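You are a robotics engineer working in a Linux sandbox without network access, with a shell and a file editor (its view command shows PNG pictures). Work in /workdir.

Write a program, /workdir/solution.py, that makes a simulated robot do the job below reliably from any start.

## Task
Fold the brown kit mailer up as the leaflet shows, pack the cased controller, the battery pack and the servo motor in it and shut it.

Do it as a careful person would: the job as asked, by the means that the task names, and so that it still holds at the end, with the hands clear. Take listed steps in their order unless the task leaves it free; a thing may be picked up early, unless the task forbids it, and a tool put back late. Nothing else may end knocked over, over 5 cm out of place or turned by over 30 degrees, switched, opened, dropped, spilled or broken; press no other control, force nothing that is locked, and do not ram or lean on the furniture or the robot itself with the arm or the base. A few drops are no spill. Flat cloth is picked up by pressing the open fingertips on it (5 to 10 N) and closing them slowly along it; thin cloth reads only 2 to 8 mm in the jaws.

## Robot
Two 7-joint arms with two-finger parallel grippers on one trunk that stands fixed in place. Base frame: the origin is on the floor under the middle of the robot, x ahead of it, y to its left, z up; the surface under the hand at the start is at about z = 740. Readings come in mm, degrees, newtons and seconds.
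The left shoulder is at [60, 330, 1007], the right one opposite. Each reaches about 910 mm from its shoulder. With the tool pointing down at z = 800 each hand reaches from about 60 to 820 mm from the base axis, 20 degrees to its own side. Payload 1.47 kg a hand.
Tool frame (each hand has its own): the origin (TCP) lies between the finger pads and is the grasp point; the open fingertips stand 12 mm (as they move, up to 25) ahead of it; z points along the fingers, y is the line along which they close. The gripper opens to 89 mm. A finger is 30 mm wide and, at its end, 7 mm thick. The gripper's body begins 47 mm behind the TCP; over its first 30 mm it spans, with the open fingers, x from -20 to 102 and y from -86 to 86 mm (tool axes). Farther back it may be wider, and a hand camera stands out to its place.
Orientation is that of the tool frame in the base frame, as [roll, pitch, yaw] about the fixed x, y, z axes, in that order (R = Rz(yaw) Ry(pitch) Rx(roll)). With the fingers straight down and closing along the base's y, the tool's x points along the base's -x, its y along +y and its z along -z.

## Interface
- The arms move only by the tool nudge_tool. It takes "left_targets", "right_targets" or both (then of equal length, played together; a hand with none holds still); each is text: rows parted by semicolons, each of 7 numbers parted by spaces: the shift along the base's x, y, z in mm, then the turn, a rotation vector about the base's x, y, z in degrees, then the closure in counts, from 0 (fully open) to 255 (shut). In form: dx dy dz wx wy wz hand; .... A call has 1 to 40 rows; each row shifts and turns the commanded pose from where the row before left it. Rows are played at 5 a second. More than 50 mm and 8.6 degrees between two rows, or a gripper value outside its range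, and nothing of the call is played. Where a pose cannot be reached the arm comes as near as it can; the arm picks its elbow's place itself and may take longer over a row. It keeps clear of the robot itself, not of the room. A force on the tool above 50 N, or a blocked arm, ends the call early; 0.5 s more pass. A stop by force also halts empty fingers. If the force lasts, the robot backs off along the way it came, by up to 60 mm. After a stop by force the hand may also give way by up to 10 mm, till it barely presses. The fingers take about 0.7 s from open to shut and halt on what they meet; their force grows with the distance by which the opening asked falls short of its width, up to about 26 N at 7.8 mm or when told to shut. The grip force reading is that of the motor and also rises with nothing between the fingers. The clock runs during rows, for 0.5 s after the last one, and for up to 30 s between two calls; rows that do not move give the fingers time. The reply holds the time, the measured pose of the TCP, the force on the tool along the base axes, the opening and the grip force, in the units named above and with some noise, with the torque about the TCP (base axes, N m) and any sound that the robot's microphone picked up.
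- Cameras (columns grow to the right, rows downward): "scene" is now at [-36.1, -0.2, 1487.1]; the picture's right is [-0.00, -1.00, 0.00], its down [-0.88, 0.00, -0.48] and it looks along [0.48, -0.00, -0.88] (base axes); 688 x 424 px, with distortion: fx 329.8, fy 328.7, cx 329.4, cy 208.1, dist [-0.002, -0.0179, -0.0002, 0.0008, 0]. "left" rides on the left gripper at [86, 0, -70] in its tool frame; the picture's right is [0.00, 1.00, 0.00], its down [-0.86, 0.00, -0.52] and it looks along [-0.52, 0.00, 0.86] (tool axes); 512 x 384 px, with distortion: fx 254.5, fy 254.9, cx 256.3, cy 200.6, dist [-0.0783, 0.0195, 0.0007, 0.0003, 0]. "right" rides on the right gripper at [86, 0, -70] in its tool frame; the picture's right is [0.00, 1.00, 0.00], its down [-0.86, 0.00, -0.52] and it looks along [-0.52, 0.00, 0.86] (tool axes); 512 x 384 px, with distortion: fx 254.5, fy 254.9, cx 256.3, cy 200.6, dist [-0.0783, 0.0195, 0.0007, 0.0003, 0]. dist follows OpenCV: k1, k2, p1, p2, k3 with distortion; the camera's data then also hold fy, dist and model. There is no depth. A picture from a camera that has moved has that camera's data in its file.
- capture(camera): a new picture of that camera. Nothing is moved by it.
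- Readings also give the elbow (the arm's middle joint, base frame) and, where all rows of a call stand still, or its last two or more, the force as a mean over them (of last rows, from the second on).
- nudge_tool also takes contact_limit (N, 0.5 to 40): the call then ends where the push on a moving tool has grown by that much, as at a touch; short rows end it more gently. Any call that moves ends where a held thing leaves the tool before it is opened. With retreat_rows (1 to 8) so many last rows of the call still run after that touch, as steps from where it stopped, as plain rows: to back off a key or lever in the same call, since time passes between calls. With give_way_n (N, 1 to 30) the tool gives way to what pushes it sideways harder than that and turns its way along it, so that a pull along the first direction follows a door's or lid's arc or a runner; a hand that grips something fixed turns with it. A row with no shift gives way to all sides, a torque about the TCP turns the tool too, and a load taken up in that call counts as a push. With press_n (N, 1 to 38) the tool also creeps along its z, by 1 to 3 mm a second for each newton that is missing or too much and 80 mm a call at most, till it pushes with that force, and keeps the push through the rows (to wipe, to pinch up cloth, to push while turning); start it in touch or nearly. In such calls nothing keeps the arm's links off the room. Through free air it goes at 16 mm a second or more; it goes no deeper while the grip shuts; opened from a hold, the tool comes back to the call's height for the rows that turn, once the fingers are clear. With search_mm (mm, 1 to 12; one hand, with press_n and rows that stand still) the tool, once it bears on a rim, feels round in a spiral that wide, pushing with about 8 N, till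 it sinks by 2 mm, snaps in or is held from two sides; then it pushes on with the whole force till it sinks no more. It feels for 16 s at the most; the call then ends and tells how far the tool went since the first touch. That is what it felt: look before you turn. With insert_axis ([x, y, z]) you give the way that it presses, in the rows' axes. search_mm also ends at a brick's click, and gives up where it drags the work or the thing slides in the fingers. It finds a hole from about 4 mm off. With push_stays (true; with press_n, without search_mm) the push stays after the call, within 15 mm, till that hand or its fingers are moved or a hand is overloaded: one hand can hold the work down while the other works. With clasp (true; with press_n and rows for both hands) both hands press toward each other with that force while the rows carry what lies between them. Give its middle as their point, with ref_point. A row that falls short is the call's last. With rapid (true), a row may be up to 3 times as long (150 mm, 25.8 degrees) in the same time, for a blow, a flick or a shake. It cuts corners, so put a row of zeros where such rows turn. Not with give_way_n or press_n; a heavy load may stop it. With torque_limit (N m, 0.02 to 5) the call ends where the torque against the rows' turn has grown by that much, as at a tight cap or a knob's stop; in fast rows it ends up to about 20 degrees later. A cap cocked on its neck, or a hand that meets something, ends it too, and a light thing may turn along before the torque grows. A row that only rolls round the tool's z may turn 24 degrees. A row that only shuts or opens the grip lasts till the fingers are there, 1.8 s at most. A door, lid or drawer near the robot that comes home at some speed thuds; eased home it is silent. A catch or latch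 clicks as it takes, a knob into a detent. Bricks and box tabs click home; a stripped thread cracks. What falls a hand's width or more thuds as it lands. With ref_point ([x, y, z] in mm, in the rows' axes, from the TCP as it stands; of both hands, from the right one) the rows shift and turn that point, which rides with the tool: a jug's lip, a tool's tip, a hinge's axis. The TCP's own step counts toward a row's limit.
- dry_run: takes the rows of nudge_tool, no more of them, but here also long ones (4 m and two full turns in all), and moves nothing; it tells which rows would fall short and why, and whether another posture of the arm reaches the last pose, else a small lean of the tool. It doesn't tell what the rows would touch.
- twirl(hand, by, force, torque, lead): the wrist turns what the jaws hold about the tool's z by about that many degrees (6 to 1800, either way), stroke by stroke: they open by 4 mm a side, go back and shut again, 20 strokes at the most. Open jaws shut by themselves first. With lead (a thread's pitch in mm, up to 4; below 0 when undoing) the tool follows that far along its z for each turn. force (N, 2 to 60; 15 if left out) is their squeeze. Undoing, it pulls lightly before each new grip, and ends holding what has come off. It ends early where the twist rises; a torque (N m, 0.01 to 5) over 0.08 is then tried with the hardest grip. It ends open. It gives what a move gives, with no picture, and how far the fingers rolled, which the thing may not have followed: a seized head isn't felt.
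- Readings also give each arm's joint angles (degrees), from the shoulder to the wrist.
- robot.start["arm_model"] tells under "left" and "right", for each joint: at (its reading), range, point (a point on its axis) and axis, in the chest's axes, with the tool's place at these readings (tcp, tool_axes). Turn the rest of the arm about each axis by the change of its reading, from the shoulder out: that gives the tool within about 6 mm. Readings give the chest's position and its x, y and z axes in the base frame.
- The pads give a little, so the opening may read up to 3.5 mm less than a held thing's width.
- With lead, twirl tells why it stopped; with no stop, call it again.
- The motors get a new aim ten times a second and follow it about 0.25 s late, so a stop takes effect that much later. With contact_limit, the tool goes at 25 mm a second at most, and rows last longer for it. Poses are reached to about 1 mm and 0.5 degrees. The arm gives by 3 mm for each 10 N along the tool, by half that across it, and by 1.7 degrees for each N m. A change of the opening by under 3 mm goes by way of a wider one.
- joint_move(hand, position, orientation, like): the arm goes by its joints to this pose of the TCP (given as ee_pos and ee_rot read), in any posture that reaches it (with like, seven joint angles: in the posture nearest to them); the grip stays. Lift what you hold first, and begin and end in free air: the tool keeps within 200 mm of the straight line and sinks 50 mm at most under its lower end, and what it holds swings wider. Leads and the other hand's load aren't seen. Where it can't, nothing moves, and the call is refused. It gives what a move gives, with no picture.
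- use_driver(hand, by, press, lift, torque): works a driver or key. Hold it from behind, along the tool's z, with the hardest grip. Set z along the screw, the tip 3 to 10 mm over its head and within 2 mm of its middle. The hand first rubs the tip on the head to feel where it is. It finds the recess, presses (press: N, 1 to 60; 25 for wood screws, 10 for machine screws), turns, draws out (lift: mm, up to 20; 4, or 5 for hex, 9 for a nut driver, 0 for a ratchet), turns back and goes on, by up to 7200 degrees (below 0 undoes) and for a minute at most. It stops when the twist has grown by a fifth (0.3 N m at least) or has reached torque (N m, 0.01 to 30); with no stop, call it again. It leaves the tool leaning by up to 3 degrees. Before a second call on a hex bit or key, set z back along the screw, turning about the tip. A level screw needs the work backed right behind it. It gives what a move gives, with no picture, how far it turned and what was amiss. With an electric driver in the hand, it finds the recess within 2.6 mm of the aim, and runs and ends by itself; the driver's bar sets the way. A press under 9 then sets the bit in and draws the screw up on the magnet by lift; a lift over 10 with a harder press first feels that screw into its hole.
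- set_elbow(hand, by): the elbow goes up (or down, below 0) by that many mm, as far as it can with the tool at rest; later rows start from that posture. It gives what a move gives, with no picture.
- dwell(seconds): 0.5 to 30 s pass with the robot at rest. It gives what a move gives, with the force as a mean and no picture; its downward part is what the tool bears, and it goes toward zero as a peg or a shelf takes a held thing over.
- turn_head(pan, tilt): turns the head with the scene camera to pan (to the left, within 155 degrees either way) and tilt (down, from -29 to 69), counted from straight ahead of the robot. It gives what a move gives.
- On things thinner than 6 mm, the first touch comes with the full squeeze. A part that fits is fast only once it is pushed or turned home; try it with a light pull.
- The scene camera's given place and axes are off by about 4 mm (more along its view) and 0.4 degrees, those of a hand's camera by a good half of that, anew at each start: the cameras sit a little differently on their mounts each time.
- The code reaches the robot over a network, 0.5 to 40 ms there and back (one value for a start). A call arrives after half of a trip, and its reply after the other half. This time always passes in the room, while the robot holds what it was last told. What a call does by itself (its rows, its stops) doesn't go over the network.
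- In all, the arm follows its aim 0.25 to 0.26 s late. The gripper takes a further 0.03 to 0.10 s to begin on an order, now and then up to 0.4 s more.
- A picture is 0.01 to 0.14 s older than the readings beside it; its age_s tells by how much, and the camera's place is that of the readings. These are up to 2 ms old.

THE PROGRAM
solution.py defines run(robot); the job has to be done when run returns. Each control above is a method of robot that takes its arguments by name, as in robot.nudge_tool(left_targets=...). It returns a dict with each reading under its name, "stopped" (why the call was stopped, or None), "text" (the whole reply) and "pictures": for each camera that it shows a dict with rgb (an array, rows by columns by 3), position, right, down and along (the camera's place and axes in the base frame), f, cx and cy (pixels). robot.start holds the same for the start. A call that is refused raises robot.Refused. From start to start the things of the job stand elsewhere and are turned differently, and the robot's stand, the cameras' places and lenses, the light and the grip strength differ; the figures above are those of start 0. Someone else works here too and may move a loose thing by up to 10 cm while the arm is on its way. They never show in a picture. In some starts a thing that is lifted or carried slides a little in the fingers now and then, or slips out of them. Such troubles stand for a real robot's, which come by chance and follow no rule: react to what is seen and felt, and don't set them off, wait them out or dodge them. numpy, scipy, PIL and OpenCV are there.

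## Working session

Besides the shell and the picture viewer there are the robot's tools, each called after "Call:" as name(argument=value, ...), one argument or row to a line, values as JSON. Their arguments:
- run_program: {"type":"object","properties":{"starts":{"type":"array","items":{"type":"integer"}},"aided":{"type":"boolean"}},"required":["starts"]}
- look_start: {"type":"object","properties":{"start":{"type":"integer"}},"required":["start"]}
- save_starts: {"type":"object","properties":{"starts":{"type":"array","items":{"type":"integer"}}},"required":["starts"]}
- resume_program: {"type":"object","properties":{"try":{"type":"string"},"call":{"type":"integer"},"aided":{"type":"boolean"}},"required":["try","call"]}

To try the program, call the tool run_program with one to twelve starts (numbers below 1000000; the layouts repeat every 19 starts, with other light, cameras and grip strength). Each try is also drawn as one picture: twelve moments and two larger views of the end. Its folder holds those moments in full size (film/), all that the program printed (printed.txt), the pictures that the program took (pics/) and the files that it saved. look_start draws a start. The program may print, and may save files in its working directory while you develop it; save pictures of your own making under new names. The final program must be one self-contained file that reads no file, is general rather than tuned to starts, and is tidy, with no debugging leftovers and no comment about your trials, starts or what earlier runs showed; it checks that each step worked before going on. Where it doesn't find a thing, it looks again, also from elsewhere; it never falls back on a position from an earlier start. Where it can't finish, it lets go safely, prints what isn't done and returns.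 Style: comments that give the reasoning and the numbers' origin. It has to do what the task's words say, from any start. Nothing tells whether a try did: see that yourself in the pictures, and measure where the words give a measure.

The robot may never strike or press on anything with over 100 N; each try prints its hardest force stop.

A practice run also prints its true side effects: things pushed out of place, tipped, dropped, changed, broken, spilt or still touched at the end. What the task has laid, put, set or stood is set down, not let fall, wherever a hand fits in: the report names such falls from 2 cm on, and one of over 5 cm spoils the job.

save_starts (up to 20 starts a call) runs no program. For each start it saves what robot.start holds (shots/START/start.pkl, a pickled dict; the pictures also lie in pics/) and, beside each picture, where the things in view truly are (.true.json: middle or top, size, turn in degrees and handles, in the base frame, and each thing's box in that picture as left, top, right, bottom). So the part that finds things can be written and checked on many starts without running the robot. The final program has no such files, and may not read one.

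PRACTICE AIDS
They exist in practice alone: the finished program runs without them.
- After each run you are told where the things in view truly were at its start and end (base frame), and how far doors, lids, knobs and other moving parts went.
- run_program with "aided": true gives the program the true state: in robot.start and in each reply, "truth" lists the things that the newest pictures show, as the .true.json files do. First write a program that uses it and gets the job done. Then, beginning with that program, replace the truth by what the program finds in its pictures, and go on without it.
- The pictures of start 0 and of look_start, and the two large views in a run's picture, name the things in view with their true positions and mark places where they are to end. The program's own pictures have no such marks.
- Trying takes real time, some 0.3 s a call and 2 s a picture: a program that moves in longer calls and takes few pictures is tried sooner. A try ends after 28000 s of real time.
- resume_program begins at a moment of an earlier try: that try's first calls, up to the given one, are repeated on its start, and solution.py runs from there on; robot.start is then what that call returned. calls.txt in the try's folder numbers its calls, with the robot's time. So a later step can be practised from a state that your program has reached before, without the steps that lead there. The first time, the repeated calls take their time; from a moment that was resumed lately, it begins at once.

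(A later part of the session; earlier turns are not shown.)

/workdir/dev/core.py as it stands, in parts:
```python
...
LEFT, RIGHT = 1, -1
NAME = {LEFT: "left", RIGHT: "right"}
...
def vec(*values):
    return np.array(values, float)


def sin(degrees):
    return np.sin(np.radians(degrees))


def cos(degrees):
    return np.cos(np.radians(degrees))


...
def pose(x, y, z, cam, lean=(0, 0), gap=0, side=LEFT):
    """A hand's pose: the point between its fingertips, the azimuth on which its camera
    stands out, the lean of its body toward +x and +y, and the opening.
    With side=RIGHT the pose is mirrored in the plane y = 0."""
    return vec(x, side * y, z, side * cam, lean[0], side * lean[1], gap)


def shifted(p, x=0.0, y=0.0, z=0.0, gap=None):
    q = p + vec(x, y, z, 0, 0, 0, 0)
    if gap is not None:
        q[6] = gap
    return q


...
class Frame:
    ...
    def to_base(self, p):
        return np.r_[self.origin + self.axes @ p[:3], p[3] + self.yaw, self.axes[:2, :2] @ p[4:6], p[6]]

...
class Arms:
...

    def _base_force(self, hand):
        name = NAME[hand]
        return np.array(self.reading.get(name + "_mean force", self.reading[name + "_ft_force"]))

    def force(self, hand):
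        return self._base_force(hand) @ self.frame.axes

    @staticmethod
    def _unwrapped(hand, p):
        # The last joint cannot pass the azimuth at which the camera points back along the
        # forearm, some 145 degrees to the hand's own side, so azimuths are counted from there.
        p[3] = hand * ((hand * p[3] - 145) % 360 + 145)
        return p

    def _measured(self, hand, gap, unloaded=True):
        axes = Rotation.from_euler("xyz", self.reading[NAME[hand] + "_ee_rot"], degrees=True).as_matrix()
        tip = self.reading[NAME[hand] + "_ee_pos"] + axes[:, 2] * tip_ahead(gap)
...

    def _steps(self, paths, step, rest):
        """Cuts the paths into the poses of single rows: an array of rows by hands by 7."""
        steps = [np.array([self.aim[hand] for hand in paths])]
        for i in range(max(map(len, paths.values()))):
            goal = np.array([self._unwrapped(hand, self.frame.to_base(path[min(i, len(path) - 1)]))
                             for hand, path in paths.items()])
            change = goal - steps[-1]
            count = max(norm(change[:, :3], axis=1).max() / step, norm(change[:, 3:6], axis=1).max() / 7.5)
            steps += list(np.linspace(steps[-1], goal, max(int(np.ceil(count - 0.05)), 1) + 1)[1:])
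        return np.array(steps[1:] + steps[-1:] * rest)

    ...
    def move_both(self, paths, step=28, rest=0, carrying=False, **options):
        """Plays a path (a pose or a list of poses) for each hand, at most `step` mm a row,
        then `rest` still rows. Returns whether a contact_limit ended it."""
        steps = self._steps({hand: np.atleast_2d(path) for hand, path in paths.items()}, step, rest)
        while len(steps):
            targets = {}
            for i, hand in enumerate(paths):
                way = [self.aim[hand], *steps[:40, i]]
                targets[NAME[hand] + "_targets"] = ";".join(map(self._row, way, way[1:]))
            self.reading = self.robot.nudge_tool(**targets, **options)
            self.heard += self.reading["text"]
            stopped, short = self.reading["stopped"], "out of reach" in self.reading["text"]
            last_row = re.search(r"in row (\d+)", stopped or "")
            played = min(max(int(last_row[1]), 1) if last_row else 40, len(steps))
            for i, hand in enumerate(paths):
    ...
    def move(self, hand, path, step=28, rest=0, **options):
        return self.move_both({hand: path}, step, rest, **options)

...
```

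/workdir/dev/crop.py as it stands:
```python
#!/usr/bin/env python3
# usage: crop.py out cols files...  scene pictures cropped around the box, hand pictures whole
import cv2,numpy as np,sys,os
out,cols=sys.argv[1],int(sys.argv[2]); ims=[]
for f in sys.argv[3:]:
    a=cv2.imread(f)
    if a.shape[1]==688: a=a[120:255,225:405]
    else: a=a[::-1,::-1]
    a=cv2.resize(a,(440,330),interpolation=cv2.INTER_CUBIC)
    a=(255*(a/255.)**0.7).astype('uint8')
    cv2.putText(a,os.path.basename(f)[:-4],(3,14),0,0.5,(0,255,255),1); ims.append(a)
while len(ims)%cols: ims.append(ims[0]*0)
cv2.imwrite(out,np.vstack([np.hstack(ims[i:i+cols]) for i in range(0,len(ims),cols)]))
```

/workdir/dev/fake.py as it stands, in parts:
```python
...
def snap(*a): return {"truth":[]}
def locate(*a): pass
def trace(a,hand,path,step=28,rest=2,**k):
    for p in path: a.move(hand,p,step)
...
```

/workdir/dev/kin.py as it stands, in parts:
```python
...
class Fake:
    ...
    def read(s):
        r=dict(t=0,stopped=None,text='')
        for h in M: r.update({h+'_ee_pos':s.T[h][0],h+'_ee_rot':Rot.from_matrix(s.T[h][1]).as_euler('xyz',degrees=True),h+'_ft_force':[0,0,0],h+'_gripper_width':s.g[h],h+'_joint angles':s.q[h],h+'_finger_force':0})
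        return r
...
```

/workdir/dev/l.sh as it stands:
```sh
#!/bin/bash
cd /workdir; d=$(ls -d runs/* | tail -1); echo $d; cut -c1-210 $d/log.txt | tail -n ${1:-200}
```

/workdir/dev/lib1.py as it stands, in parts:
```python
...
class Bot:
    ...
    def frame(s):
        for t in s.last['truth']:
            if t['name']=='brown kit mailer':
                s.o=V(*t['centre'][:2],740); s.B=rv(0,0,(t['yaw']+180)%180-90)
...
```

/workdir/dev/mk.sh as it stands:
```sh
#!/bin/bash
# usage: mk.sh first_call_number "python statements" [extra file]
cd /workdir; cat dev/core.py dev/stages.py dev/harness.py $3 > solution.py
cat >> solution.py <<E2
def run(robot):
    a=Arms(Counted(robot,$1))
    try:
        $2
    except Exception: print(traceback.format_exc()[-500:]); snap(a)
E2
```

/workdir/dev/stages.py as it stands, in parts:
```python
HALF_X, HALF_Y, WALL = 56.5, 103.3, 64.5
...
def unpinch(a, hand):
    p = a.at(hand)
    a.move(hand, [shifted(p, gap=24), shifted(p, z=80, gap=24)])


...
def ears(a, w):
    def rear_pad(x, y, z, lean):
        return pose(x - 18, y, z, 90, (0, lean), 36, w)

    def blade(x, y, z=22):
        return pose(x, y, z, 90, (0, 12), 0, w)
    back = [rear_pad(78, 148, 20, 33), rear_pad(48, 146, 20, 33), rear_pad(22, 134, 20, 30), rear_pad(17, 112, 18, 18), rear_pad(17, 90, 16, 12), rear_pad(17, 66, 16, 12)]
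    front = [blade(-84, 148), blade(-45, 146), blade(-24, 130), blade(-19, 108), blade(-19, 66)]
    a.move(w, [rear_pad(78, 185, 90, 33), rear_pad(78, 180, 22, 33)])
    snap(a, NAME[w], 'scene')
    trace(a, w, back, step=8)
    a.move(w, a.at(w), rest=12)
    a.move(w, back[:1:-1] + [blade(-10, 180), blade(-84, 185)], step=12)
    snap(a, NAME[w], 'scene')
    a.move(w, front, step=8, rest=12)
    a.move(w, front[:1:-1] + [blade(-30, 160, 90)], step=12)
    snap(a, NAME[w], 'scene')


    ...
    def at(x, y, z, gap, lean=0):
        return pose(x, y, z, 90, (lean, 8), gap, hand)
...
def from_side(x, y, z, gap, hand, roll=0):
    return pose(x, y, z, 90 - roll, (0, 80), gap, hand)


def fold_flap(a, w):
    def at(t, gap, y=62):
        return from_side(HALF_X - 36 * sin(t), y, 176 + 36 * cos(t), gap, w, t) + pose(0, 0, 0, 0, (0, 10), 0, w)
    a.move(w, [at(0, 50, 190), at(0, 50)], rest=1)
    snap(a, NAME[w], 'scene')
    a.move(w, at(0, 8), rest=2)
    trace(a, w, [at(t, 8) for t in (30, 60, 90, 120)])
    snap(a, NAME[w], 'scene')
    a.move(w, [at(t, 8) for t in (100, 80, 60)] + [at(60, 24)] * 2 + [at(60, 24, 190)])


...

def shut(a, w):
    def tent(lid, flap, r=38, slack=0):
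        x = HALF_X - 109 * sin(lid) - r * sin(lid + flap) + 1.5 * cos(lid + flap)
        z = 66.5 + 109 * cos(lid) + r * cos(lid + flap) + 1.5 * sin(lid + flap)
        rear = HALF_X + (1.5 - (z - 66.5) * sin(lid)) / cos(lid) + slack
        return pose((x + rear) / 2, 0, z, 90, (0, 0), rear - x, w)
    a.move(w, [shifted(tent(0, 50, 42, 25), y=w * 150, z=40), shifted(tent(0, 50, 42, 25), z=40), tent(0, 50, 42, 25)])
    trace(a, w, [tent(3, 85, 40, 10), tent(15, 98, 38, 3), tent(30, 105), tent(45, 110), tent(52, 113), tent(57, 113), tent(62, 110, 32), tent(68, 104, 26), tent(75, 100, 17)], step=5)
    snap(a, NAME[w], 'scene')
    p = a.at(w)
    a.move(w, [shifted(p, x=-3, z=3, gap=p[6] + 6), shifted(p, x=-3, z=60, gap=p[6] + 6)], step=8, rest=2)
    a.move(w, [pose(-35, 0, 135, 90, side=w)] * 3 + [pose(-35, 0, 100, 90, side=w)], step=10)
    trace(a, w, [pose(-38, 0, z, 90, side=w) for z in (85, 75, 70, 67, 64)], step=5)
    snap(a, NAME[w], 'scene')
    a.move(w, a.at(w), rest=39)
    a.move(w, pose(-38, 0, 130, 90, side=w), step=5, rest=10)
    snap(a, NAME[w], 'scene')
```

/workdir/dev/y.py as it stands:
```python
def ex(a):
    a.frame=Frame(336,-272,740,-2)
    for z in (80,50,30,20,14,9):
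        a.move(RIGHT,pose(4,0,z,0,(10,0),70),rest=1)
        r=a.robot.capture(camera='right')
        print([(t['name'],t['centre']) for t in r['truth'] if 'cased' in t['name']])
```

```bash
cd /workdir; dev/l.sh
```

```text
runs/043_start7
178 snap scene lid=1 tk=1 lbe=90 lo=90 lt=81 li=99 ro=90 rt=84 ri=96 lw=-0 rw=0 box(449 -3 741 y-1 t0)
179 t371 pack r(6 1 49) F(-0.9 -0.1 0.6) F=90 B=88 
180 t373 pack r(3 -1 9) F(0.1 0.0 0.2)  
181 snap right F=90 B=88 tk=1 lo=90 lt=81 li=99 ro=90 rt=84 ri=96 lw=-0 rw=0 box(449 -3 741 y-1 t0)
182 t374 rise r(-16 91 62) F(-0.4 -0.4 -0.2)  
183 t376 pack r(3 0 50) F(-0.3 0.7 -0.3)  
184 t378 pack r(5 -1 8) F(-0.4 -0.1 0.4)  
185 snap right F=90 lid=1 tk=1 lo=90 lt=81 li=99 ro=90 rt=84 ri=96 lw=-0 rw=0 box(449 -3 741 y-1 t0)
186 t380 pack r(5 0 9) F(-0.2 -0.3 0.0) w45.9  
187 t381 pack r(5 -0 100) F(-0.2 -0.7 -0.1) w45.9  
188 t388 pack r(-7 -47 35) F(0.5 0.3 -0.3) w45.9  
189 snap right F=90 B=88 lid=1 tk=1 lo=90 lt=81 li=99 ro=90 rt=84 ri=96 rw=0 box(449 -3 741 y-1 t0)
190 t391 pack r(-6 -58 18) F(1.0 -0.1 0.8) w45.9  
191 t394 pack r(-6 -58 17) F(0.2 0.2 -0.5) box(448 -5 741 y-1 t0) 
192 t396 pack r(-6 -34 104) F(1.0 0.3 -1.4)  
193 snap right F=90 B=88 lid=1 tk=1 lt=81 li=99 ro=90 rt=84 ri=96 lw=-0 rw=0 box(448 -5 741 y-1 t0)
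cased controller [ -2. -60.  12.] 177.0 0
battery pack [119.7 417.2   8. ] -126.0 0
servo motor [174.5 319.1  10. ] -18.0 0
194 t398 pack r(-6 -324 100) F(0.0 -0.2 0.5)  
195 t403 pack l(2 1 49) F(0.3 -0.0 -0.6)  
196 t406 pack l(6 -1 9) F(-0.7 0.6 0.0)  
197 snap left F=90 B=88 lid=1 tk=1 lo=90 lt=81 ro=90 rt=84 ri=96 lw=-0 rw=0 box(448 -5 741 y-1 t0)
198 t407 pack l(5 -1 8) F(0.2 -0.2 0.1) w52.0  
199 t408 pack l(7 -1 99) F(0.0 -0.7 -1.5) w52.0  
200 t413 pack l(-5 48 35) F(0.8 -0.2 -1.6) w52.0  
201 snap left F=90 B=88 lid=1 tk=1 lo=90 lt=81 li=99 ro=90 rt=84 ri=96 lw=-0 box(448 -5 741 y-1 t0)
202 t415 pack l(-6 50 21) F(-0.3 -0.0 -1.0) w52.0  
203 t417 pack l(-6 52 19) F(0.1 0.1 0.2)  
204 t419 pack l(-6 26 107) F(0.5 -0.6 -0.8)  
205 snap left F=90 B=88 lid=1 tk=1 lo=90 lt=81 li=99 rt=84 ri=96 lw=-0 rw=0 box(448 -5 741 y-1 t0)
cased controller [ -2. -60.  12.] 177.0 0
battery pack [ 0.1 52.  11. ] 179.0 0
servo motor [174.5 319.1  10. ] -18.0 0
206 t422 pack l(-7 317 105) F(0.1 0.2 -1.1)  
207 t428 pack l(4 2 47) F(-0.8 0.6 -0.5)  
208 t430 pack l(4 -0 10) F(-0.1 -0.3 -0.4)  
209 snap left F=90 lid=1 lo=90 lt=81 li=99 ro=90 rt=84 ri=96 lw=-0 rw=0 box(448 -5 741 y-1 t0)
210 t431 pack l(4 -0 11) F(0.2 -0.1 -0.6) w43.4  
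211 t432 pack l(3 2 99) F(-0.1 0.2 -1.0) w43.4  
212 t439 pack l(-8 -4 28) F(0.1 0.0 -0.7) w43.4  
213 snap left F=90 B=88 lid=1 lo=90 lt=81 li=99 ro=90 rt=84 ri=96 lw=-0 rw=0 box(448 -5 741 y-1 t0)
214 t442 pack l(-4 -3 14) F(-0.3 1.0 0.4) w43.4  stopped in row 9 (left hand): the force on the tool changed by as much
215 t444 pack l(-5 -2 13) F(0.1 -0.4 0.1)  
216 t446 pack l(-5 -3 102) F(1.2 0.0 0.6)  
217 snap left F=90 B=88 lid=1 tk=1 lt=81 li=98 ro=90 rt=84 ri=96 lw=-0 rw=0 box(448 -5 741 y-1 t0)
cased controller [ -0.9 -64.   12. ] 179.0 0
battery pack [-1. 58. 11.] 179.0 0
servo motor [-0.9 -4.  13. ] 178.0 0
218 t449 pack l(-5 289 101) F(0.3 -0.2 1.0) lfe=90 rfe=90 
221 snap scene tk=1 lfe=90 rfe=90 lo=90 lt=81 li=98 ro=90 rt=84 ri=96 lw=-0 rw=0 box(448 -5 741 y-1 t0)
222 t460 pinch_fron r(-57 -60 26) F(-0.5 0.5 -0.3)  
223 t462 pinch_fron r(-57 -60 26) F(0.7 -0.7 -0.1) w2.6 box(448 -5 742 y-1 t0) 
224 snap scene F=90 B=88 lid=1 lfe=90 rfe=90 lt=81 li=98 ro=90 rt=84 ri=96 rw=0 box(448 -5 742 y-1 t0)
225 t466 fold_wing l(82 126 136) F(-0.4 0.5 -0.8) box(447 -5 742 y-1 t0) 
226 t468 trace l(43 126 135) F(2.3 1.2 -0.8) F=91 B=91 lw=15 box(445 -4 743 y0 t1) 
227 t469 trace l(38 116 135) F(1.9 1.5 -1.0) lw=43 box(446 -4 743 y0 t1) 
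228 t471 trace l(48 101 135) F(0.6 2.8 0.1) lid=5 lw=75 box(448 -6 743 y-1 t1) 
229 t473 trace l(50 48 135) F(-0.3 1.2 -0.0) lid=-2 lw=147 box(447 -5 742 y-1 t0) 
230 t474 trace l(47 49 135) F(-0.5 -0.1 -0.1) w21.9 lid=-3 lw=158 
231 t475 trace l(51 48 134) F(-0.4 0.4 0.3) F=90 lw=164 
232 t478 fold_wing l(51 48 134) F(-0.6 0.4 -0.2)  
233 snap left F=90 B=91 lid=-2 tk=1 lo=90 lt=81 li=98 ro=90 rt=84 ri=96 lw=164 box(447 -5 742 y-1 t0)
234 snap scene F=90 B=91 lid=-2 tk=1 lo=90 lt=81 li=98 ro=90 rt=84 ri=96 lw=164 box(447 -5 742 y-1 t0)
235 t482 fold_wing l(47 170 135) F(-0.4 0.2 1.2) lid=-1 lw=94 
236 snap left F=90 B=91 lid=-1 lo=90 lt=81 li=98 ro=90 rt=84 ri=96 lw=94 rw=0 box(447 -5 742 y-1 t0)
237 snap scene F=90 B=91 lid=-1 lo=90 lt=81 li=98 ro=90 rt=84 ri=96 lw=94 rw=0 box(447 -5 742 y-1 t0)
238 t484 ex2 l(-59 200 121) F(1.0 -0.3 -0.4)  
239 t486 unpinch r(-58 -60 108) F(1.0 0.0 0.8) box(447 -5 741 y-1 t0) 
240 t488 ex2 r(-58 -200 120) F(-0.6 -0.8 -0.6)  
241 t490 pinch_fron l(-56 59 28) F(0.5 0.3 -0.6)  
242 t491 pinch_fron l(-57 60 28) F(0.5 -0.6 -0.2) w2.8 box(448 -5 741 y-1 t0) 
243 snap scene F=90 B=91 lid=-1 lo=90 lt=81 li=98 ro=90 rt=84 ri=96 lw=94 rw=0 box(448 -5 742 y-1 t0)
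244 t494 fold_wing r(85 -127 134) F(-0.1 -0.1 -0.2)  
245 t496 trace r(45 -127 134) F(2.0 -0.1 -0.3) lid=4 rw=16 box(445 -6 742 y-2 t0) 
246 t497 trace r(40 -117 135) F(2.2 -1.5 -0.8) rw=44 box(447 -5 742 y-2 t0) 
247 t499 trace r(50 -102 135) F(0.8 -2.8 -0.7) lid=3 rw=69 box(449 -3 742 y-1 t0) 
248 t501 trace r(50 -48 136) F(-0.5 -0.8 0.7) lid=-2 rw=145 box(448 -4 742 y-1 t0) 
249 t502 trace r(48 -49 134) F(-0.5 0.4 0.2) lid=-3 rw=155 box(448 -5 742 y-1 t0) 
250 t503 trace r(50 -48 135) F(-0.2 -0.8 -0.3) lid=-2 rw=163 box(448 -4 742 y-1 t0) 
251 t506 fold_wing r(50 -48 135) F(-0.1 -1.1 -0.3)  
252 snap right F=90 B=91 lid=-2 tk=1 lo=90 lt=81 ro=90 rt=84 ri=96 lw=94 rw=163 box(448 -4 742 y-1 t0)
253 snap scene F=90 B=91 lid=-2 tk=1 lo=90 lt=81 ro=90 rt=84 ri=96 lw=94 rw=163 box(448 -4 742 y-1 t0)
254 t510 fold_wing r(43 -171 133) F(-0.3 -1.0 0.1) rw=92 box(448 -5 742 y-1 t0) 
255 snap right F=90 B=91 lid=-1 tk=1 lo=90 lt=81 ro=90 rt=84 ri=96 lw=94 rw=92 box(448 -5 742 y-1 t0)
256 snap scene F=90 B=91 lid=-1 tk=1 lo=90 lt=81 ro=90 rt=84 ri=96 lw=94 rw=92 box(448 -5 742 y-1 t0)
257 t512 fold_flap r(55 -63 210) F(-0.7 0.5 -0.4) box(448 -4 742 y-1 t0) 
258 snap right F=90 B=91 lid=-1 tk=1 lo=90 lt=81 ro=90 rt=84 ri=96 lw=94 rw=92 box(448 -4 742 y-1 t0)
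259 snap scene F=90 B=91 lid=-1 tk=1 lo=90 lt=81 ro=90 rt=84 ri=96 lw=94 rw=92 box(448 -4 742 y-1 t0)
260 t513 fold_flap r(57 -62 212) F(0.1 -0.2 0.0) box(448 -5 742 y-1 t0) 
261 t515 trace r(37 -60 208) F(-1.2 -0.4 0.6) w9.5 lid=4 tk=12 box(448 -4 742 y-1 t0) 
262 t517 trace r(25 -61 196) F(-2.4 1.4 5.1) w9.3 tk=45 box(449 -4 742 y-1 t0) 
264 t518 trace r(24 -61 187) F(-0.5 0.2 1.5) tk=60 box(448 -4 741 y-1 t0) stopped in row 4 (right hand): the held thing left the tool; the comma
, in move_both
    self.reading = self.robot.nudge_tool(**targets, **options)
                   ~~~~~~~~~~~~~~~~~~~~~^^^^^^^^^^^^^^^^^^^^^^
  File "solution.py", line 465, in f
    s.n+=1; r=getattr(s.r,k)(**kw)
              ~~~~~~~~~~~~~~^^^^^^
           ~~~~~~~~~~~~^^
Refused: row 1 steps farther than a row can; nothing moved

265 snap scene F=90 B=91 lid=4 tk=60 lo=90 lt=81 ro=90 rt=84 ri=96 lw=94 rw=92 box(448 -4 742 y-1 t0)
```

```bash
cd /workdir; d=runs/043_start7; python3 dev/crop.py pics/a.png 3 $d/s185.png $d/s189.png $d/s217.png $d/s221.png $d/s233.png $d/s236.png $d/s256.png $d/s258.png $d/s265.png
```

```text
(no output)
```

View /workdir/pics/a.png

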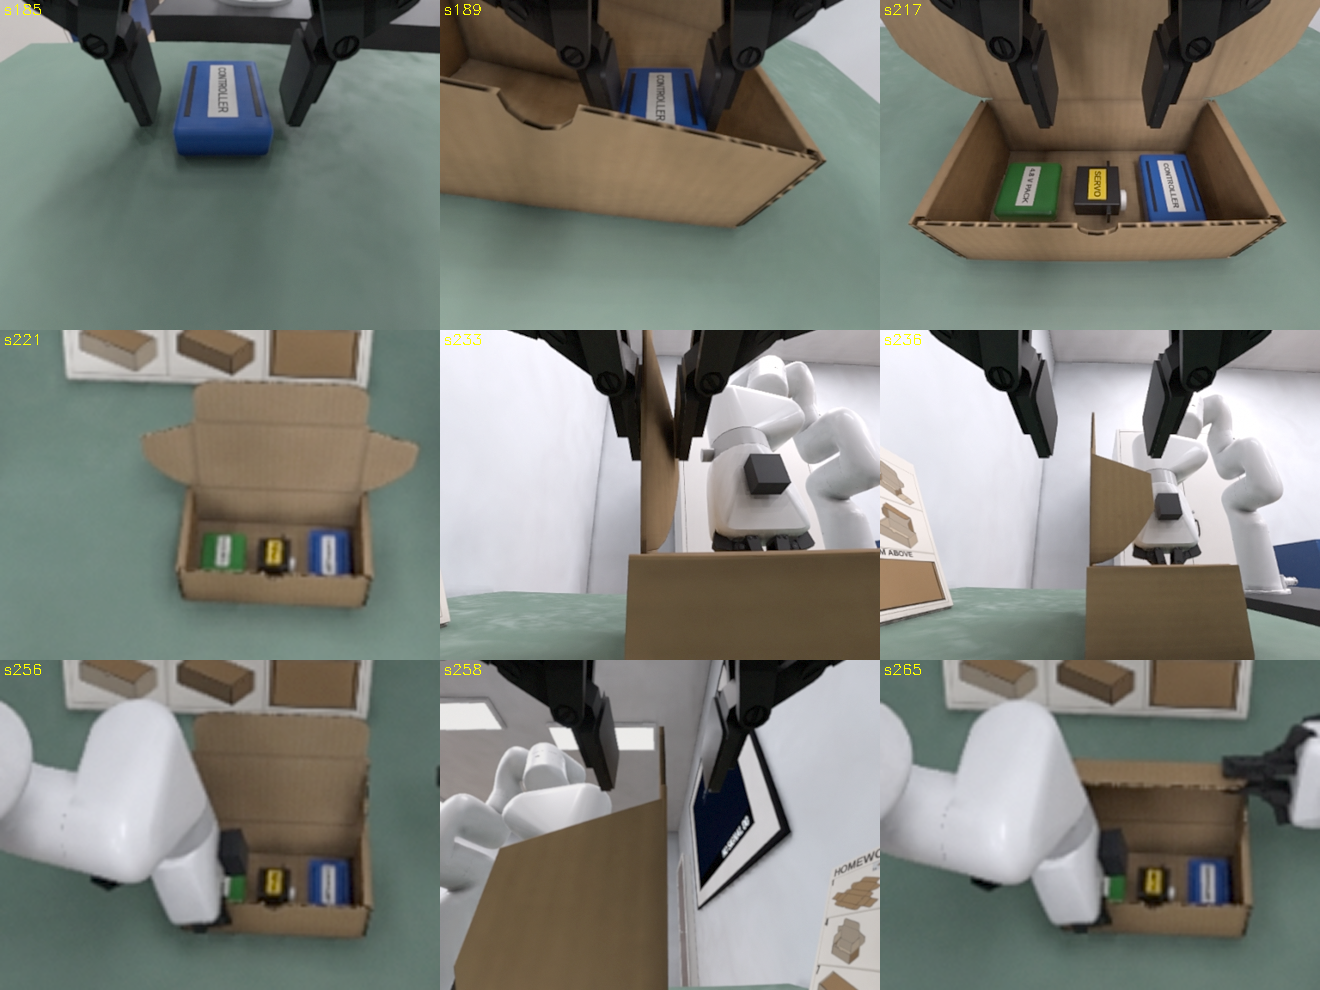

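```bash
cd /workdir
python3 - <<'E'
s=open('dev/core.py').read()
old=s[s.index("    def _steps("):s.index("    @staticmethod\n    def _row")]
new='''    def _steps(self, hands, goals, step):
        """Cuts the way through the goals (goals by hands by 7) into the poses of single rows."""
        steps = [np.array([self.aim[hand] for hand in hands])]
        for goal in goals:
            change = goal - steps[-1]
            count = max(norm(change[:, :3], axis=1).max() / step, norm(change[:, 3:6], axis=1).max() / 7.5)
            steps += list(np.linspace(steps[-1], goal, max(int(np.ceil(count - 0.05)), 1) + 1)[1:])
        return np.array(steps[1:])

'''
s=s.replace(old,new)
s=s.replace('''        steps = self._steps({hand: np.atleast_2d(path) for hand, path in paths.items()}, step, rest)
        while len(steps):
            targets = {}
''','''        paths = {hand: np.atleast_2d(path) for hand, path in paths.items()}
        steps = np.array([[self._unwrapped(hand, self.frame.to_base(path[min(i, len(path) - 1)]))
                           for hand, path in paths.items()] for i in range(max(map(len, paths.values())) + rest)])
        while len(steps):
            steps = self._steps(paths, steps, step)
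            targets = {}
''')
open('dev/core.py','w').write(s)
s=open('dev/stages.py').read()
s=s.replace("[at(t, 8) for t in (30, 60, 90, 120)]","[at(t, 8) for t in (30, 60, 90, 120, 135)]")
s=s.replace("return from_side(HALF_X - 36 * sin(t), y, 176 + 36 * cos(t), gap, w, t)","f = t - min(12, t / 2)\n        return from_side(HALF_X - 2 - 36 * sin(f), y, 176 + 36 * cos(f), gap, w, t)")
open('dev/stages.py','w').write(s)
open('dev/y.py','w').write('''def ex(a):
    locate(a); a.aim[LEFT][6]=0
    fold_flap(a,RIGHT); snap(a); unpinch(a,LEFT)
    a.move_both({LEFT:pose(-60,200,150,90),RIGHT:pose(-20,260,180,90,side=RIGHT)}); locate(a); shut(a,LEFT)
''')
E
dev/mk.sh 256 "ex(a)" dev/y.py
```

```text
(no output)
```

Call:
resume_program(
  try="043_start7",
  call=256,
  aided=true,
)

```text
start 7: the program ran to its end; ended at 576 s after 42 calls; force stops 0; side effects: kit box flap is still touched; picture: runs/044_start7/film.png
truly, at the start (base frame, mm): brown kit mailer middle [438.0, 65.0, 741.0], turned -101.0 degrees; cased controller middle [336.0, -272.0, 749.0], turned -2.0 degrees; brown kit mailer inside top [442.0, 65.0, 743.0], turned -101.0 degrees; battery pack middle [576.0, 412.0, 748.0], turned -126.0 degrees; servo motor middle [629.0, 313.0, 750.0], turned -18.0 degrees; brown kit mailer right wall top middle [406.0, -103.0, 741.0], turned to 0.0 degrees (shut 90.0, open 0.0); brown kit mailer right inner wall middle [400.0, -138.0, 741.0], turned to 0.0 degrees (shut 90.0, open 0.0); brown kit mailer right outer wall middle [413.0, -68.0, 741.0], turned to -0.0 degrees (shut 90.0, open 0.0); brown kit mailer right back ear middle [501.0, -74.0, 741.0], turned to 0.0 degrees (shut 90.0, open 0.0); brown kit mailer right front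 ear middle [329.0, -41.0, 741.0], turned to -0.0 degrees (shut 90.0, open 0.0); brown kit mailer right lid wing middle [590.0, -82.0, 741.0], turned to 0.0 degrees (shut 90.0, open 0.0); brown kit mailer left inner wall middle [477.0, 269.0, 741.0], turned to 0.0 degrees (shut 90.0, open 0.0); brown kit mailer left wall top middle [471.0, 234.0, 741.0], turned to 0.0 degrees (shut 90.0, open 0.0); brown kit mailer back wall middle [526.0, 49.0, 741.0], turned to -0.0 degrees (shut 90.0, open 0.0); brown kit mailer left outer wall middle [464.0, 199.0, 741.0], turned to -0.0 degrees (shut 90.0, open 0.0); brown kit mailer left front ear middle [376.0, 205.0, 741.0], turned to -0.0 degrees (shut 90.0, open 0.0)
truly, at the end (base frame, mm): brown kit mailer middle [485.0, -5.0, 741.0], turned -91.0 degrees; cased controller middle [483.0, -68.0, 752.0], turned 179.0 degrees; battery pack middle [484.0, 57.0, 751.0], turned 180.0 degrees; servo motor middle [483.0, -7.0, 753.0], turned 179.0 degrees; brown kit mailer tuck flap middle [432.0, -5.0, 871.0], turned to 53.5 degrees (shut 90.0, open 0.0); brown kit mailer lid middle [502.0, -5.0, 842.0], turned to 50.6 degrees (shut 90.0, open 0.0); brown kit mailer front wall middle [430.0, -5.0, 774.0], turned to 91.0 degrees (shut 90.0, open 0.0); brown kit mailer left lid wing middle [487.0, 85.0, 824.0], turned to 93.7 degrees (shut 90.0, open 0.0); brown kit mailer right lid wing middle [485.0, -97.0, 824.0], turned to 91.5 degrees (shut 90.0, open 0.0); brown kit mailer left wall top middle [487.0, 95.0, 807.0], turned to 81.0 degrees (shut 90.0, open 0.0); brown kit mailer right wall top middle [484.0, -105.0, 807.0], turned to 81.7 degrees (shut 90.0, open 0.0); brown kit mailer left inner wall middle [487.0, 91.0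, 776.0], turned to 98.3 degrees (shut 90.0, open 0.0); brown kit mailer right inner wall middle [484.0, -102.0, 776.0], turned to 97.6 degrees (shut 90.0, open 0.0); brown kit mailer left outer wall middle [487.0, 98.0, 774.0], turned to 89.6 degrees (shut 90.0, open 0.0); brown kit mailer right outer wall middle [484.0, -109.0, 774.0], turned to 89.6 degrees (shut 90.0, open 0.0); brown kit mailer back wall middle [543.0, -6.0, 774.0], turned to 88.8 degrees (shut 90.0, open 0.0)
truly, parts that move: brown kit mailer right wall top turns from 90 (shut) to 0 (open) degrees: 0 at the start, 0 to 83.7 on the way, 81.7 at the end; brown kit mailer right inner wall turns from 90 (shut) to 0 (open) degrees: 0 at the start, 0 to 97.6 on the way, 97.6 at the end; brown kit mailer right outer wall turns from 90 (shut) to 0 (open) degrees: -0 at the start, -0 to 89.6 on the way, 89.6 at the end; brown kit mailer right back ear turns from 90 (shut) to 0 (open) degrees: 0 at the start, 0 to 89.9 on the way, 89.5 at the end; brown kit mailer right front ear turns from 90 (shut) to 0 (open) degrees: -0 at the start, -0 to -0 on the way, -0 at the end; brown kit mailer right lid wing turns from 90 (shut) to 0 (open) degrees: 0 at the start, 0 to 162.7 on the way, 91.5 at the end; brown kit mailer left inner wall turns from 90 (shut) to 0 (open) degrees: 0 at the start, 0 to 98.6 on the way, 98.3 at the end; brown kit mailer left wall top turns from 90 (shut) to 0 (open) degrees: 0 at the start, 0 to 81 on the way, 81 at the end
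```

```bash
cd /workdir; dev/l.sh
```

```text
runs/044_start7
257 snap scene F=90 B=91 lid=-1 lbe=90 lo=90 lt=81 li=98 ro=90 rt=84 lw=94 rw=92 box(448 -5 742 y-1 t0)
258 t512 fold_flap r(54 -62 211) F(-1.0 -0.1 0.6) tk=1 
259 snap right F=90 B=91 lid=-1 tk=1 lo=90 lt=81 li=98 rt=84 ri=96 lw=94 rw=92 box(448 -5 742 y-1 t0)
260 snap scene F=90 B=91 lid=-1 tk=1 lo=90 lt=81 li=98 rt=84 ri=96 lw=94 rw=92 box(448 -4 742 y-1 t0)
261 t513 fold_flap r(55 -62 212) F(0.4 -0.1 0.1) w9.2 box(448 -5 742 y-1 t0) 
262 t516 trace r(42 -60 211) F(-0.8 0.3 -0.2) w10.9 lid=2 tk=12 box(449 -5 742 y-1 t0) 
263 t517 trace r(27 -62 201) F(-2.2 1.6 0.8) w10.9 tk=43 box(448 -5 742 y-1 t0) 
264 t519 trace r(20 -62 183) F(-1.6 1.7 0.7) w9.5 lid=0 tk=77 
265 t521 trace r(17 -60 168) F(-9.3 3.9 9.5) w13.8 F=88 lid=20 tk=87 box(456 -3 743 y1 t1) 
266 t522 trace r(17 -60 162) F(-14.5 0.0 20.6) w17.0 F=83 lid=25 rt=82 ri=97 box(464 0 744 y3 t1) 
267 snap right F=83 lid=25 tk=87 lfe=90 lo=90 lt=81 li=98 rt=82 ri=97 lw=94 rw=92 box(464 0 744 y3 t1)
268 snap scene F=83 lid=25 tk=87 lfe=90 lo=90 lt=81 li=98 rt=82 ri=97 lw=94 rw=92 box(464 0 744 y3 t1)
269 t527 fold_flap r(28 -190 200) F(0.3 -0.5 0.0) F=91 B=83 lid=8 box(448 -5 743 y-1 t1) 
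270 snap scene F=91 B=83 lid=8 lfe=90 lo=90 lt=81 li=98 rt=82 ri=98 lw=94 rw=92 box(448 -5 743 y-1 t1)
271 t528 unpinch l(-59 61 107) F(0.5 -0.6 -0.5) tk=49 box(447 -4 741 y-1 t0) 
272 t532 ex l(-61 201 151) F(0.2 0.6 0.5) r(-19 -261 180) F(0.6 0.4 0.2) rbe=90 
273 snap scene tk=49 lfe=90 rbe=90 lo=90 lt=81 li=98 ro=90 rt=82 ri=98 lw=94 rw=92 box(447 -4 741 y-1 t0)
274 t535 shut l(53 -3 203) F(0.1 -0.7 1.1) lid=11 tk=52 
275 t538 trace l(35 0 178) F(-0.2 -0.2 2.4) lid=17 tk=77 
276 t540 trace l(13 -0 159) F(-0.4 -0.6 3.5) lid=26 tk=87 
277 t542 trace l(-3 0 137) F(-1.5 0.4 4.8) B=84 lid=38 tk=94 
278 t544 trace l(-12 -0 110) F(-1.7 0.4 5.2) w55.3 lid=56 tk=90 box(452 -5 741 y-1 t0) 
279 t546 trace l(-11 -0 97) F(-0.4 -0.7 2.4) lid=68 tk=74 box(461 -4 741 y-1 t0) 
280 t548 trace l(-10 -1 89) F(-1.8 -0.3 3.9) B=85 lid=72 tk=66 box(463 -5 741 y0 t0) 
281 t549 trace l(-12 -1 86) F(-0.6 0.5 3.2) lid=75 tk=59 
282 t550 trace l(-16 -1 82) F(0.3 -1.1 3.2) B=86 lid=79 tk=53 
283 t551 trace l(-17 -1 78) F(0.4 0.1 2.9) w72.5 lid=83 
284 snap left F=91 B=86 lid=83 tk=53 lfe=90 lt=81 li=98 rt=82 ri=98 lw=94 rw=92 box(463 -5 741 y0 t0)
285 snap scene F=91 B=86 lid=83 tk=53 lfe=90 rbe=90 lo=90 lt=81 li=98 ro=90 rt=82 ri=98 lw=94 rw=92 box(463 -5 741 y0 t0)
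286 t554 shut l(-20 0 137) F(-0.1 0.1 0.1) B=89 lid=46 box(462 -5 741 y0 t0) 
287 t556 shut l(-35 1 100) F(-1.2 0.1 1.2) lid=69 tk=54 box(475 -5 741 y-1 t0) 
288 t558 trace l(-38 -0 86) F(-0.7 -0.8 1.1) lid=75 box(477 -5 741 y-1 t0) 
289 t559 trace l(-38 0 75) F(-0.7 -0.2 1.6) lid=80 tk=55 box(480 -5 741 y-1 t0) 
290 t560 trace l(-38 -0 71) F(-1.4 0.8 3.7) lid=82 tk=58 
291 t561 trace l(-38 -1 69) F(-2.5 0.9 5.6) tk=64 
292 t562 trace l(-37 -1 64) F(-2.0 0.4 3.6) tk=67 box(483 -5 741 y-1 t0) 
293 snap left F=91 B=89 lid=81 tk=67 lfe=90 rbe=90 lo=90 lt=81 li=98 ro=90 rt=82 ri=98 lw=94 rw=92 box(483 -5 741 y-1 t0)
294 snap scene F=91 B=89 lid=81 tk=67 lfe=90 rbe=90 lo=90 lt=81 li=98 ro=90 rt=82 ri=98 lw=94 rw=92 box(483 -5 741 y-1 t0)
295 t571 shut l(-37 -1 64) F(-2.0 0.5 3.7)  
296 t576 shut l(-37 -1 129) F(-0.2 -0.1 0.3) lid=51 tk=54 box(485 -5 741 y-1 t0) 
297 snap left F=91 B=89 lid=51 tk=54 lfe=90 rbe=90 lo=90 lt=81 li=98 ro=90 rt=82 ri=98 lw=94 rw=92 box(485 -5 741 y-1 t0)
298 snap scene F=91 lid=51 tk=54 lfe=90 lo=90 lt=81 li=98 ro=90 rt=82 ri=98 lw=94 rw=92 box(485 -5 741 y-1 t0)
```

```bash
cd /workdir
python3 - <<'E'
s=open('dev/stages.py').read()
old=s[s.index("    a.move(w, [shifted(tent(0, 50, 42, 25), y=w * 150"):s.index("    snap(a, NAME[w], 'scene')\n    p = a.at(w)\n    a.move(w, [shifted(p, x=-3")]
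new='''    stop = pose(65, 0, 50, -90, (32, 45), 0, -w)
    a.move(-w, [shifted(stop, 40, -w * 220, 60), shifted(stop, 30, -w * 120, 10), shifted(stop, 30), shifted(stop, 8), stop], rest=1)
    a.move(w, [shifted(tent(8, 50, 42, 25), y=w * 150, z=40), shifted(tent(8, 50, 42, 25), z=40), tent(8, 50, 42, 25)])
    trace(a, w, [tent(15, 80, 40, 20), tent(25, 98, 38, 10), tent(35, 108, 36, 5), tent(45, 112, 34), tent(52, 112, 34), tent(57, 112, 34), tent(62, 110, 32), tent(68, 104, 26), tent(75, 100, 17)], step=5)
'''
s=s.replace(old,new)
open('dev/stages.py','w').write(s)
E
python3 dev/fake.py "[7]" "a.frame=Frame(449,-3,740,-1); a.move_both({LEFT:pose(-60,200,150,90),RIGHT:pose(-20,260,180,90,side=RIGHT)}); shut(a,LEFT)"; dev/mk.sh 273 "locate(a); shut(a,LEFT)"
```

```text
7 [449.  -3.] -1 clear 34 finger-finger shut:246 | J7 143 shut:251 | J4 83..144 J6 43..93 J5 37 J2 50 
```

Call:
resume_program(
  try="044_start7",
  call=273,
  aided=true,
)

```text
start 7: the program ran to its end; ended at 584 s after 27 calls; force stops 0; side effects: kit box flap is still touched; picture: runs/045_start7/film.png
truly, at the start (base frame, mm): brown kit mailer middle [438.0, 65.0, 741.0], turned -101.0 degrees; cased controller middle [336.0, -272.0, 749.0], turned -2.0 degrees; brown kit mailer inside top [442.0, 65.0, 743.0], turned -101.0 degrees; battery pack middle [576.0, 412.0, 748.0], turned -126.0 degrees; servo motor middle [629.0, 313.0, 750.0], turned -18.0 degrees; brown kit mailer right wall top middle [406.0, -103.0, 741.0], turned to 0.0 degrees (shut 90.0, open 0.0); brown kit mailer right inner wall middle [400.0, -138.0, 741.0], turned to 0.0 degrees (shut 90.0, open 0.0); brown kit mailer right outer wall middle [413.0, -68.0, 741.0], turned to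 -0.0 degrees (shut 90.0, open 0.0); brown kit mailer right back ear middle [501.0, -74.0, 741.0], turned to 0.0 degrees (shut 90.0, open 0.0); brown kit mailer right front ear middle [329.0, -41.0, 741.0], turned to -0.0 degrees (shut 90.0, open 0.0); brown kit mailer right lid wing middle [590.0, -82.0, 741.0], turned to 0.0 degrees (shut 90.0, open 0.0); brown kit mailer left inner wall middle [477.0, 269.0, 741.0], turned to 0.0 degrees (shut 90.0, open 0.0); brown kit mailer left wall top middle [471.0, 234.0, 741.0], turned to 0.0 degrees (shut 90.0, open 0.0); brown kit mailer back wall middle [526.0, 49.0, 741.0], turned to -0.0 degrees (shut 90.0, open 0.0); brown kit mailer left outer wall middle [464.0, 199.0, 741.0], turned to -0.0 degrees (shut 90.0, open 0.0); brown kit mailer left front ear middle [376.0, 205.0, 741.0], turned to -0.0 degrees (shut 90.0, open 0.0)
truly, at the end (base frame, mm): brown kit mailer middle [445.0, -3.0, 741.0], turned -91.0 degrees; brown kit mailer back wall middle [500.0, -5.0, 774.0], turned to 91.2 degrees (shut 90.0, open 0.0); brown kit mailer tuck flap middle [382.0, -2.0, 859.0], turned to 53.5 degrees (shut 90.0, open 0.0); brown kit mailer lid middle [454.0, -4.0, 838.0], turned to 54.3 degrees (shut 90.0, open 0.0); brown kit mailer right wall top middle [442.0, -104.0, 807.0], turned to 81.7 degrees (shut 90.0, open 0.0); brown kit mailer right outer wall middle [442.0, -107.0, 774.0], turned to 89.6 degrees (shut 90.0, open 0.0); brown kit mailer left lid wing middle [443.0, 87.0, 818.0], turned to 93.5 degrees (shut 90.0, open 0.0); brown kit mailer front wall middle [389.0, -2.0, 774.0], turned to 91.2 degrees (shut 90.0, open 0.0); brown kit mailer left wall top middle [447.0, 97.0, 807.0], turned to 81.1 degrees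 (shut 90.0, open 0.0); brown kit mailer left inner wall middle [447.0, 93.0, 776.0], turned to 98.1 degrees (shut 90.0, open 0.0); brown kit mailer left outer wall middle [447.0, 100.0, 774.0], turned to 89.6 degrees (shut 90.0, open 0.0); leaflet middle [837.0, 80.0, 873.0], turned -91.0 degrees
truly, parts that move: brown kit mailer right wall top turns from 90 (shut) to 0 (open) degrees: 0 at the start, 0 to 83.7 on the way, 81.7 at the end; brown kit mailer right inner wall turns from 90 (shut) to 0 (open) degrees: 0 at the start, 0 to 97.7 on the way, 97.6 at the end; brown kit mailer right outer wall turns from 90 (shut) to 0 (open) degrees: -0 at the start, -0 to 89.6 on the way, 89.6 at the end; brown kit mailer right back ear turns from 90 (shut) to 0 (open) degrees: 0 at the start, 0 to 89.9 on the way, 89.5 at the end; brown kit mailer right front ear turns from 90 (shut) to 0 (open) degrees: -0 at the start, -0 to 89.7 on the way, 89.5 at the end; brown kit mailer right lid wing turns from 90 (shut) to 0 (open) degrees: 0 at the start, 0 to 92.2 on the way, 91.5 at the end; brown kit mailer left inner wall turns from 90 (shut) to 0 (open) degrees: 0 at the start, 0 to 98.3 on the way, 98.1 at the end; brown kit mailer left wall top turns from 90 (shut) to 0 (open) degrees: 0 at the start, 0 to 81.1 on the way, 81.1 at the end
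```

```bash
cd /workdir; dev/l.sh
```

```text
runs/045_start7
274 snap scene tk=49 rfe=90 rbe=90 lo=90 lt=81 li=98 ro=90 rt=82 ri=98 lw=94 rw=92 box(447 -4 741 y-1 t0)
275 t540 shut r(63 1 50) F(1.3 -0.4 -0.4) B=83 lid=10 box(436 -3 741 y-5 t0) 
276 t543 shut l(35 -4 196) F(-0.5 -1.0 0.2) lid=13 tk=59 box(435 -3 741 y-5 t0) 
277 t546 trace l(18 -2 169) F(-0.5 0.2 2.7) lid=20 tk=83 
278 t549 trace l(3 -1 146) F(-0.5 1.1 3.6) lid=28 tk=102 
279 t550 trace l(-4 -2 128) F(-1.4 1.0 3.8) F=91 lid=36 tk=113 
280 t552 trace l(-11 -2 115) F(-1.6 1.2 7.0) w49.6 lid=45 tk=117 
281 t554 trace l(-12 -2 101) F(-1.1 1.3 7.7) B=84 lid=54 tk=119 box(437 -3 741 y-5 t0) 
282 t555 trace l(-10 -3 95) F(-0.0 -0.3 7.0) w62.8 lid=56 tk=118 box(439 -4 741 y-4 t0) 
283 t557 trace l(-10 -2 88) F(1.1 0.6 6.1) w70.5 B=86 lid=59 tk=119 
284 t558 trace l(-12 -2 83) F(0.6 0.6 5.5) w74.0 B=89 tk=120 
285 t559 trace l(-14 -2 81) F(1.5 0.7 5.9) w74.8 B=91 tk=121 
286 snap left F=91 B=91 lid=59 tk=121 lt=81 li=98 ro=90 rt=82 ri=98 lw=94 rw=92 box(439 -4 741 y-4 t0)
287 snap scene F=91 B=91 lid=59 tk=121 lo=90 lt=81 li=98 ro=90 rt=82 lw=94 rw=92 box(439 -4 741 y-4 t0)
288 t562 shut l(-21 -3 138) F(0.2 -0.4 0.7) lid=37 tk=74 box(441 -4 741 y-3 t0) 
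289 t564 shut l(-34 -0 100) F(-1.4 -0.7 1.9) lid=69 tk=68 box(444 -3 741 y-1 t0) 
290 t565 trace l(-37 -0 85) F(0.2 -0.8 1.8) lid=78 
291 t567 trace l(-36 -0 75) F(-0.8 -0.1 1.3) lid=84 tk=67 
292 t568 trace l(-36 -0 72) F(-2.4 1.9 6.9) lid=86 tk=55 
293 t569 trace l(-36 -0 72) F(-2.4 3.4 11.1) tk=51 
294 t570 trace l(-36 -1 71) F(-4.1 3.8 15.8) lid=87 tk=45 
295 snap left F=91 B=91 lid=87 tk=45 lo=90 lt=81 li=98 ro=90 rt=82 ri=98 lw=94 rw=92 box(444 -3 741 y-1 t0)
296 snap scene F=91 B=91 lid=87 tk=45 lo=90 lt=81 li=98 ro=90 rt=82 ri=98 lw=94 rw=92
297 t579 shut l(-36 -1 71) F(-3.6 3.1 15.3) tk=40 
298 t584 shut l(-37 1 130) F(-0.3 -0.1 0.5) lid=54 tk=54 
299 snap left F=91 B=91 lid=54 tk=54 lo=90 lt=81 li=98 ro=90 rt=82 ri=98 lw=94 rw=92 box(445 -3 741 y-1 t0)
300 snap scene F=91 B=91 lid=54 tk=54 lo=90 lt=81 li=98 ro=90 rt=82 lw=94 rw=92 box(445 -3 741 y-1 t0)
```

```bash
cd /workdir; d=runs/045_start7; python3 dev/crop.py pics/a.png 2 $d/s286.png $d/s287.png $d/s299.png $d/s300.png
```

```text
(no output)
```

View /workdir/pics/a.png

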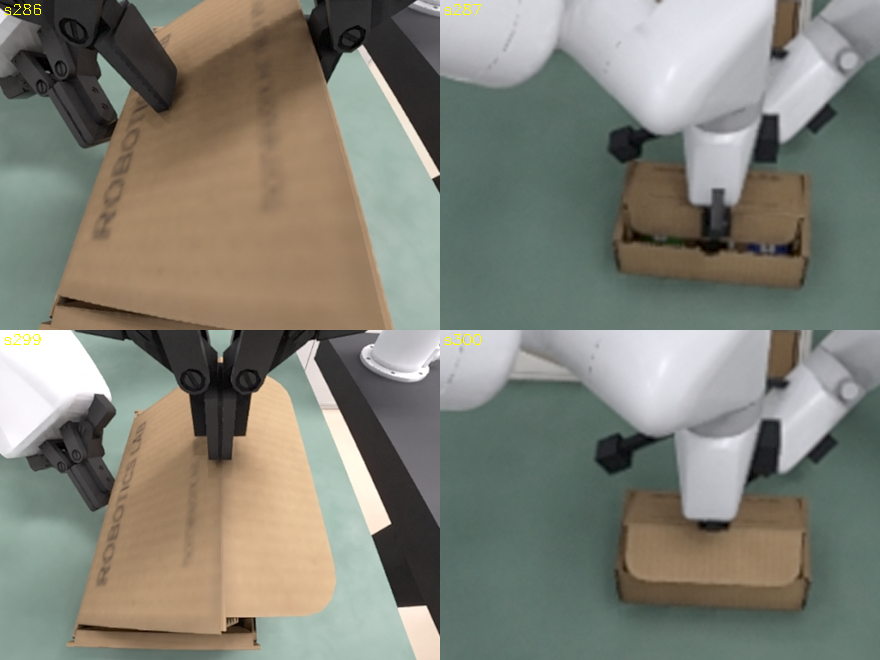

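```bash
cd /workdir; python3 - <<'E'
s=open('dev/stages.py').read()
s=s[:s.index("def shut(")]+'''def shut(a, w):
    def jaws(front, rear):
        span = rear - front
        return pose((front[0] + rear[0]) / 2, 0, (front[1] + rear[1]) / 2, 90,
                    (-np.degrees(np.arctan2(span[1], span[0])), 0), norm(span), w)

    def tent(lid, flap, r, lean, slack=0):
        front = vec(-109 * sin(lid) - r * sin(lid + flap) + 1.5 * cos(lid + flap),
                    109 * cos(lid) + r * cos(lid + flap) + 1.5 * sin(lid + flap))
        gap = (1.5 - front @ vec(cos(lid), sin(lid))) / cos(lid - lean) + slack
        front += vec(HALF_X, 66.5)
        return jaws(front, front + gap * vec(cos(lean), sin(lean)))
    stop = pose(64, 0, 54, -90, (38, 42), 0, -w)
    a.move(-w, [shifted(stop, 40, -w * 220, 60), shifted(stop, 35, -w * 120, 10), shifted(stop, 35), shifted(stop, 11)], rest=1)
    snap(a)
    first = tent(8, 50, 42, 0, 25)
    a.move(w, [shifted(first, y=w * 150, z=40), shifted(first, z=40), first])
    a.move(w, [tent(15, 80, 40, 0, 20), tent(25, 98, 38, 5, 10)], step=8)
    a.move_both({w: tent(35, 108, 36, 10, 5), -w: stop}, step=5)
    trace(a, w, [tent(45, 113, 34, 15), tent(57, 113, 34, 20), tent(65, 109, 32, 20), tent(73, 103, 24, 20)], step=5)
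    snap(a, NAME[w], 'scene')
    trace(a, w, [jaws(vec(-74, 76), vec(-22, 86)), jaws(vec(-80, 70), vec(-28, 74)), jaws(vec(-80, 68), vec(-28, 68)), jaws(vec(-80, 64), vec(-28, 64))], step=4)
    a.move(w, a.at(w), rest=20)
    snap(a, NAME[w], 'scene')
    trace(a, w, [shifted(a.at(w), z=z) for z in (6, 15, 40)], step=4)
    a.move(-w, shifted(stop, 35), step=4, rest=30)
    snap(a, NAME[w], 'scene')
'''
open('dev/stages.py','w').write(s)
E
python3 dev/fake.py "[7]" "a.frame=Frame(449,-3,740,-1); a.move_both({LEFT:pose(-60,200,150,90),RIGHT:pose(-20,260,180,90,side=RIGHT)}); shut(a,LEFT)"; dev/mk.sh 273 "locate(a); shut(a,LEFT)"
```

```text
7 [449.  -3.] -1 clear 56 finger-cam shut:253 | J7 168 shut:256 | J4 72..144 J6 30..100 J5 40 J2 58 
```

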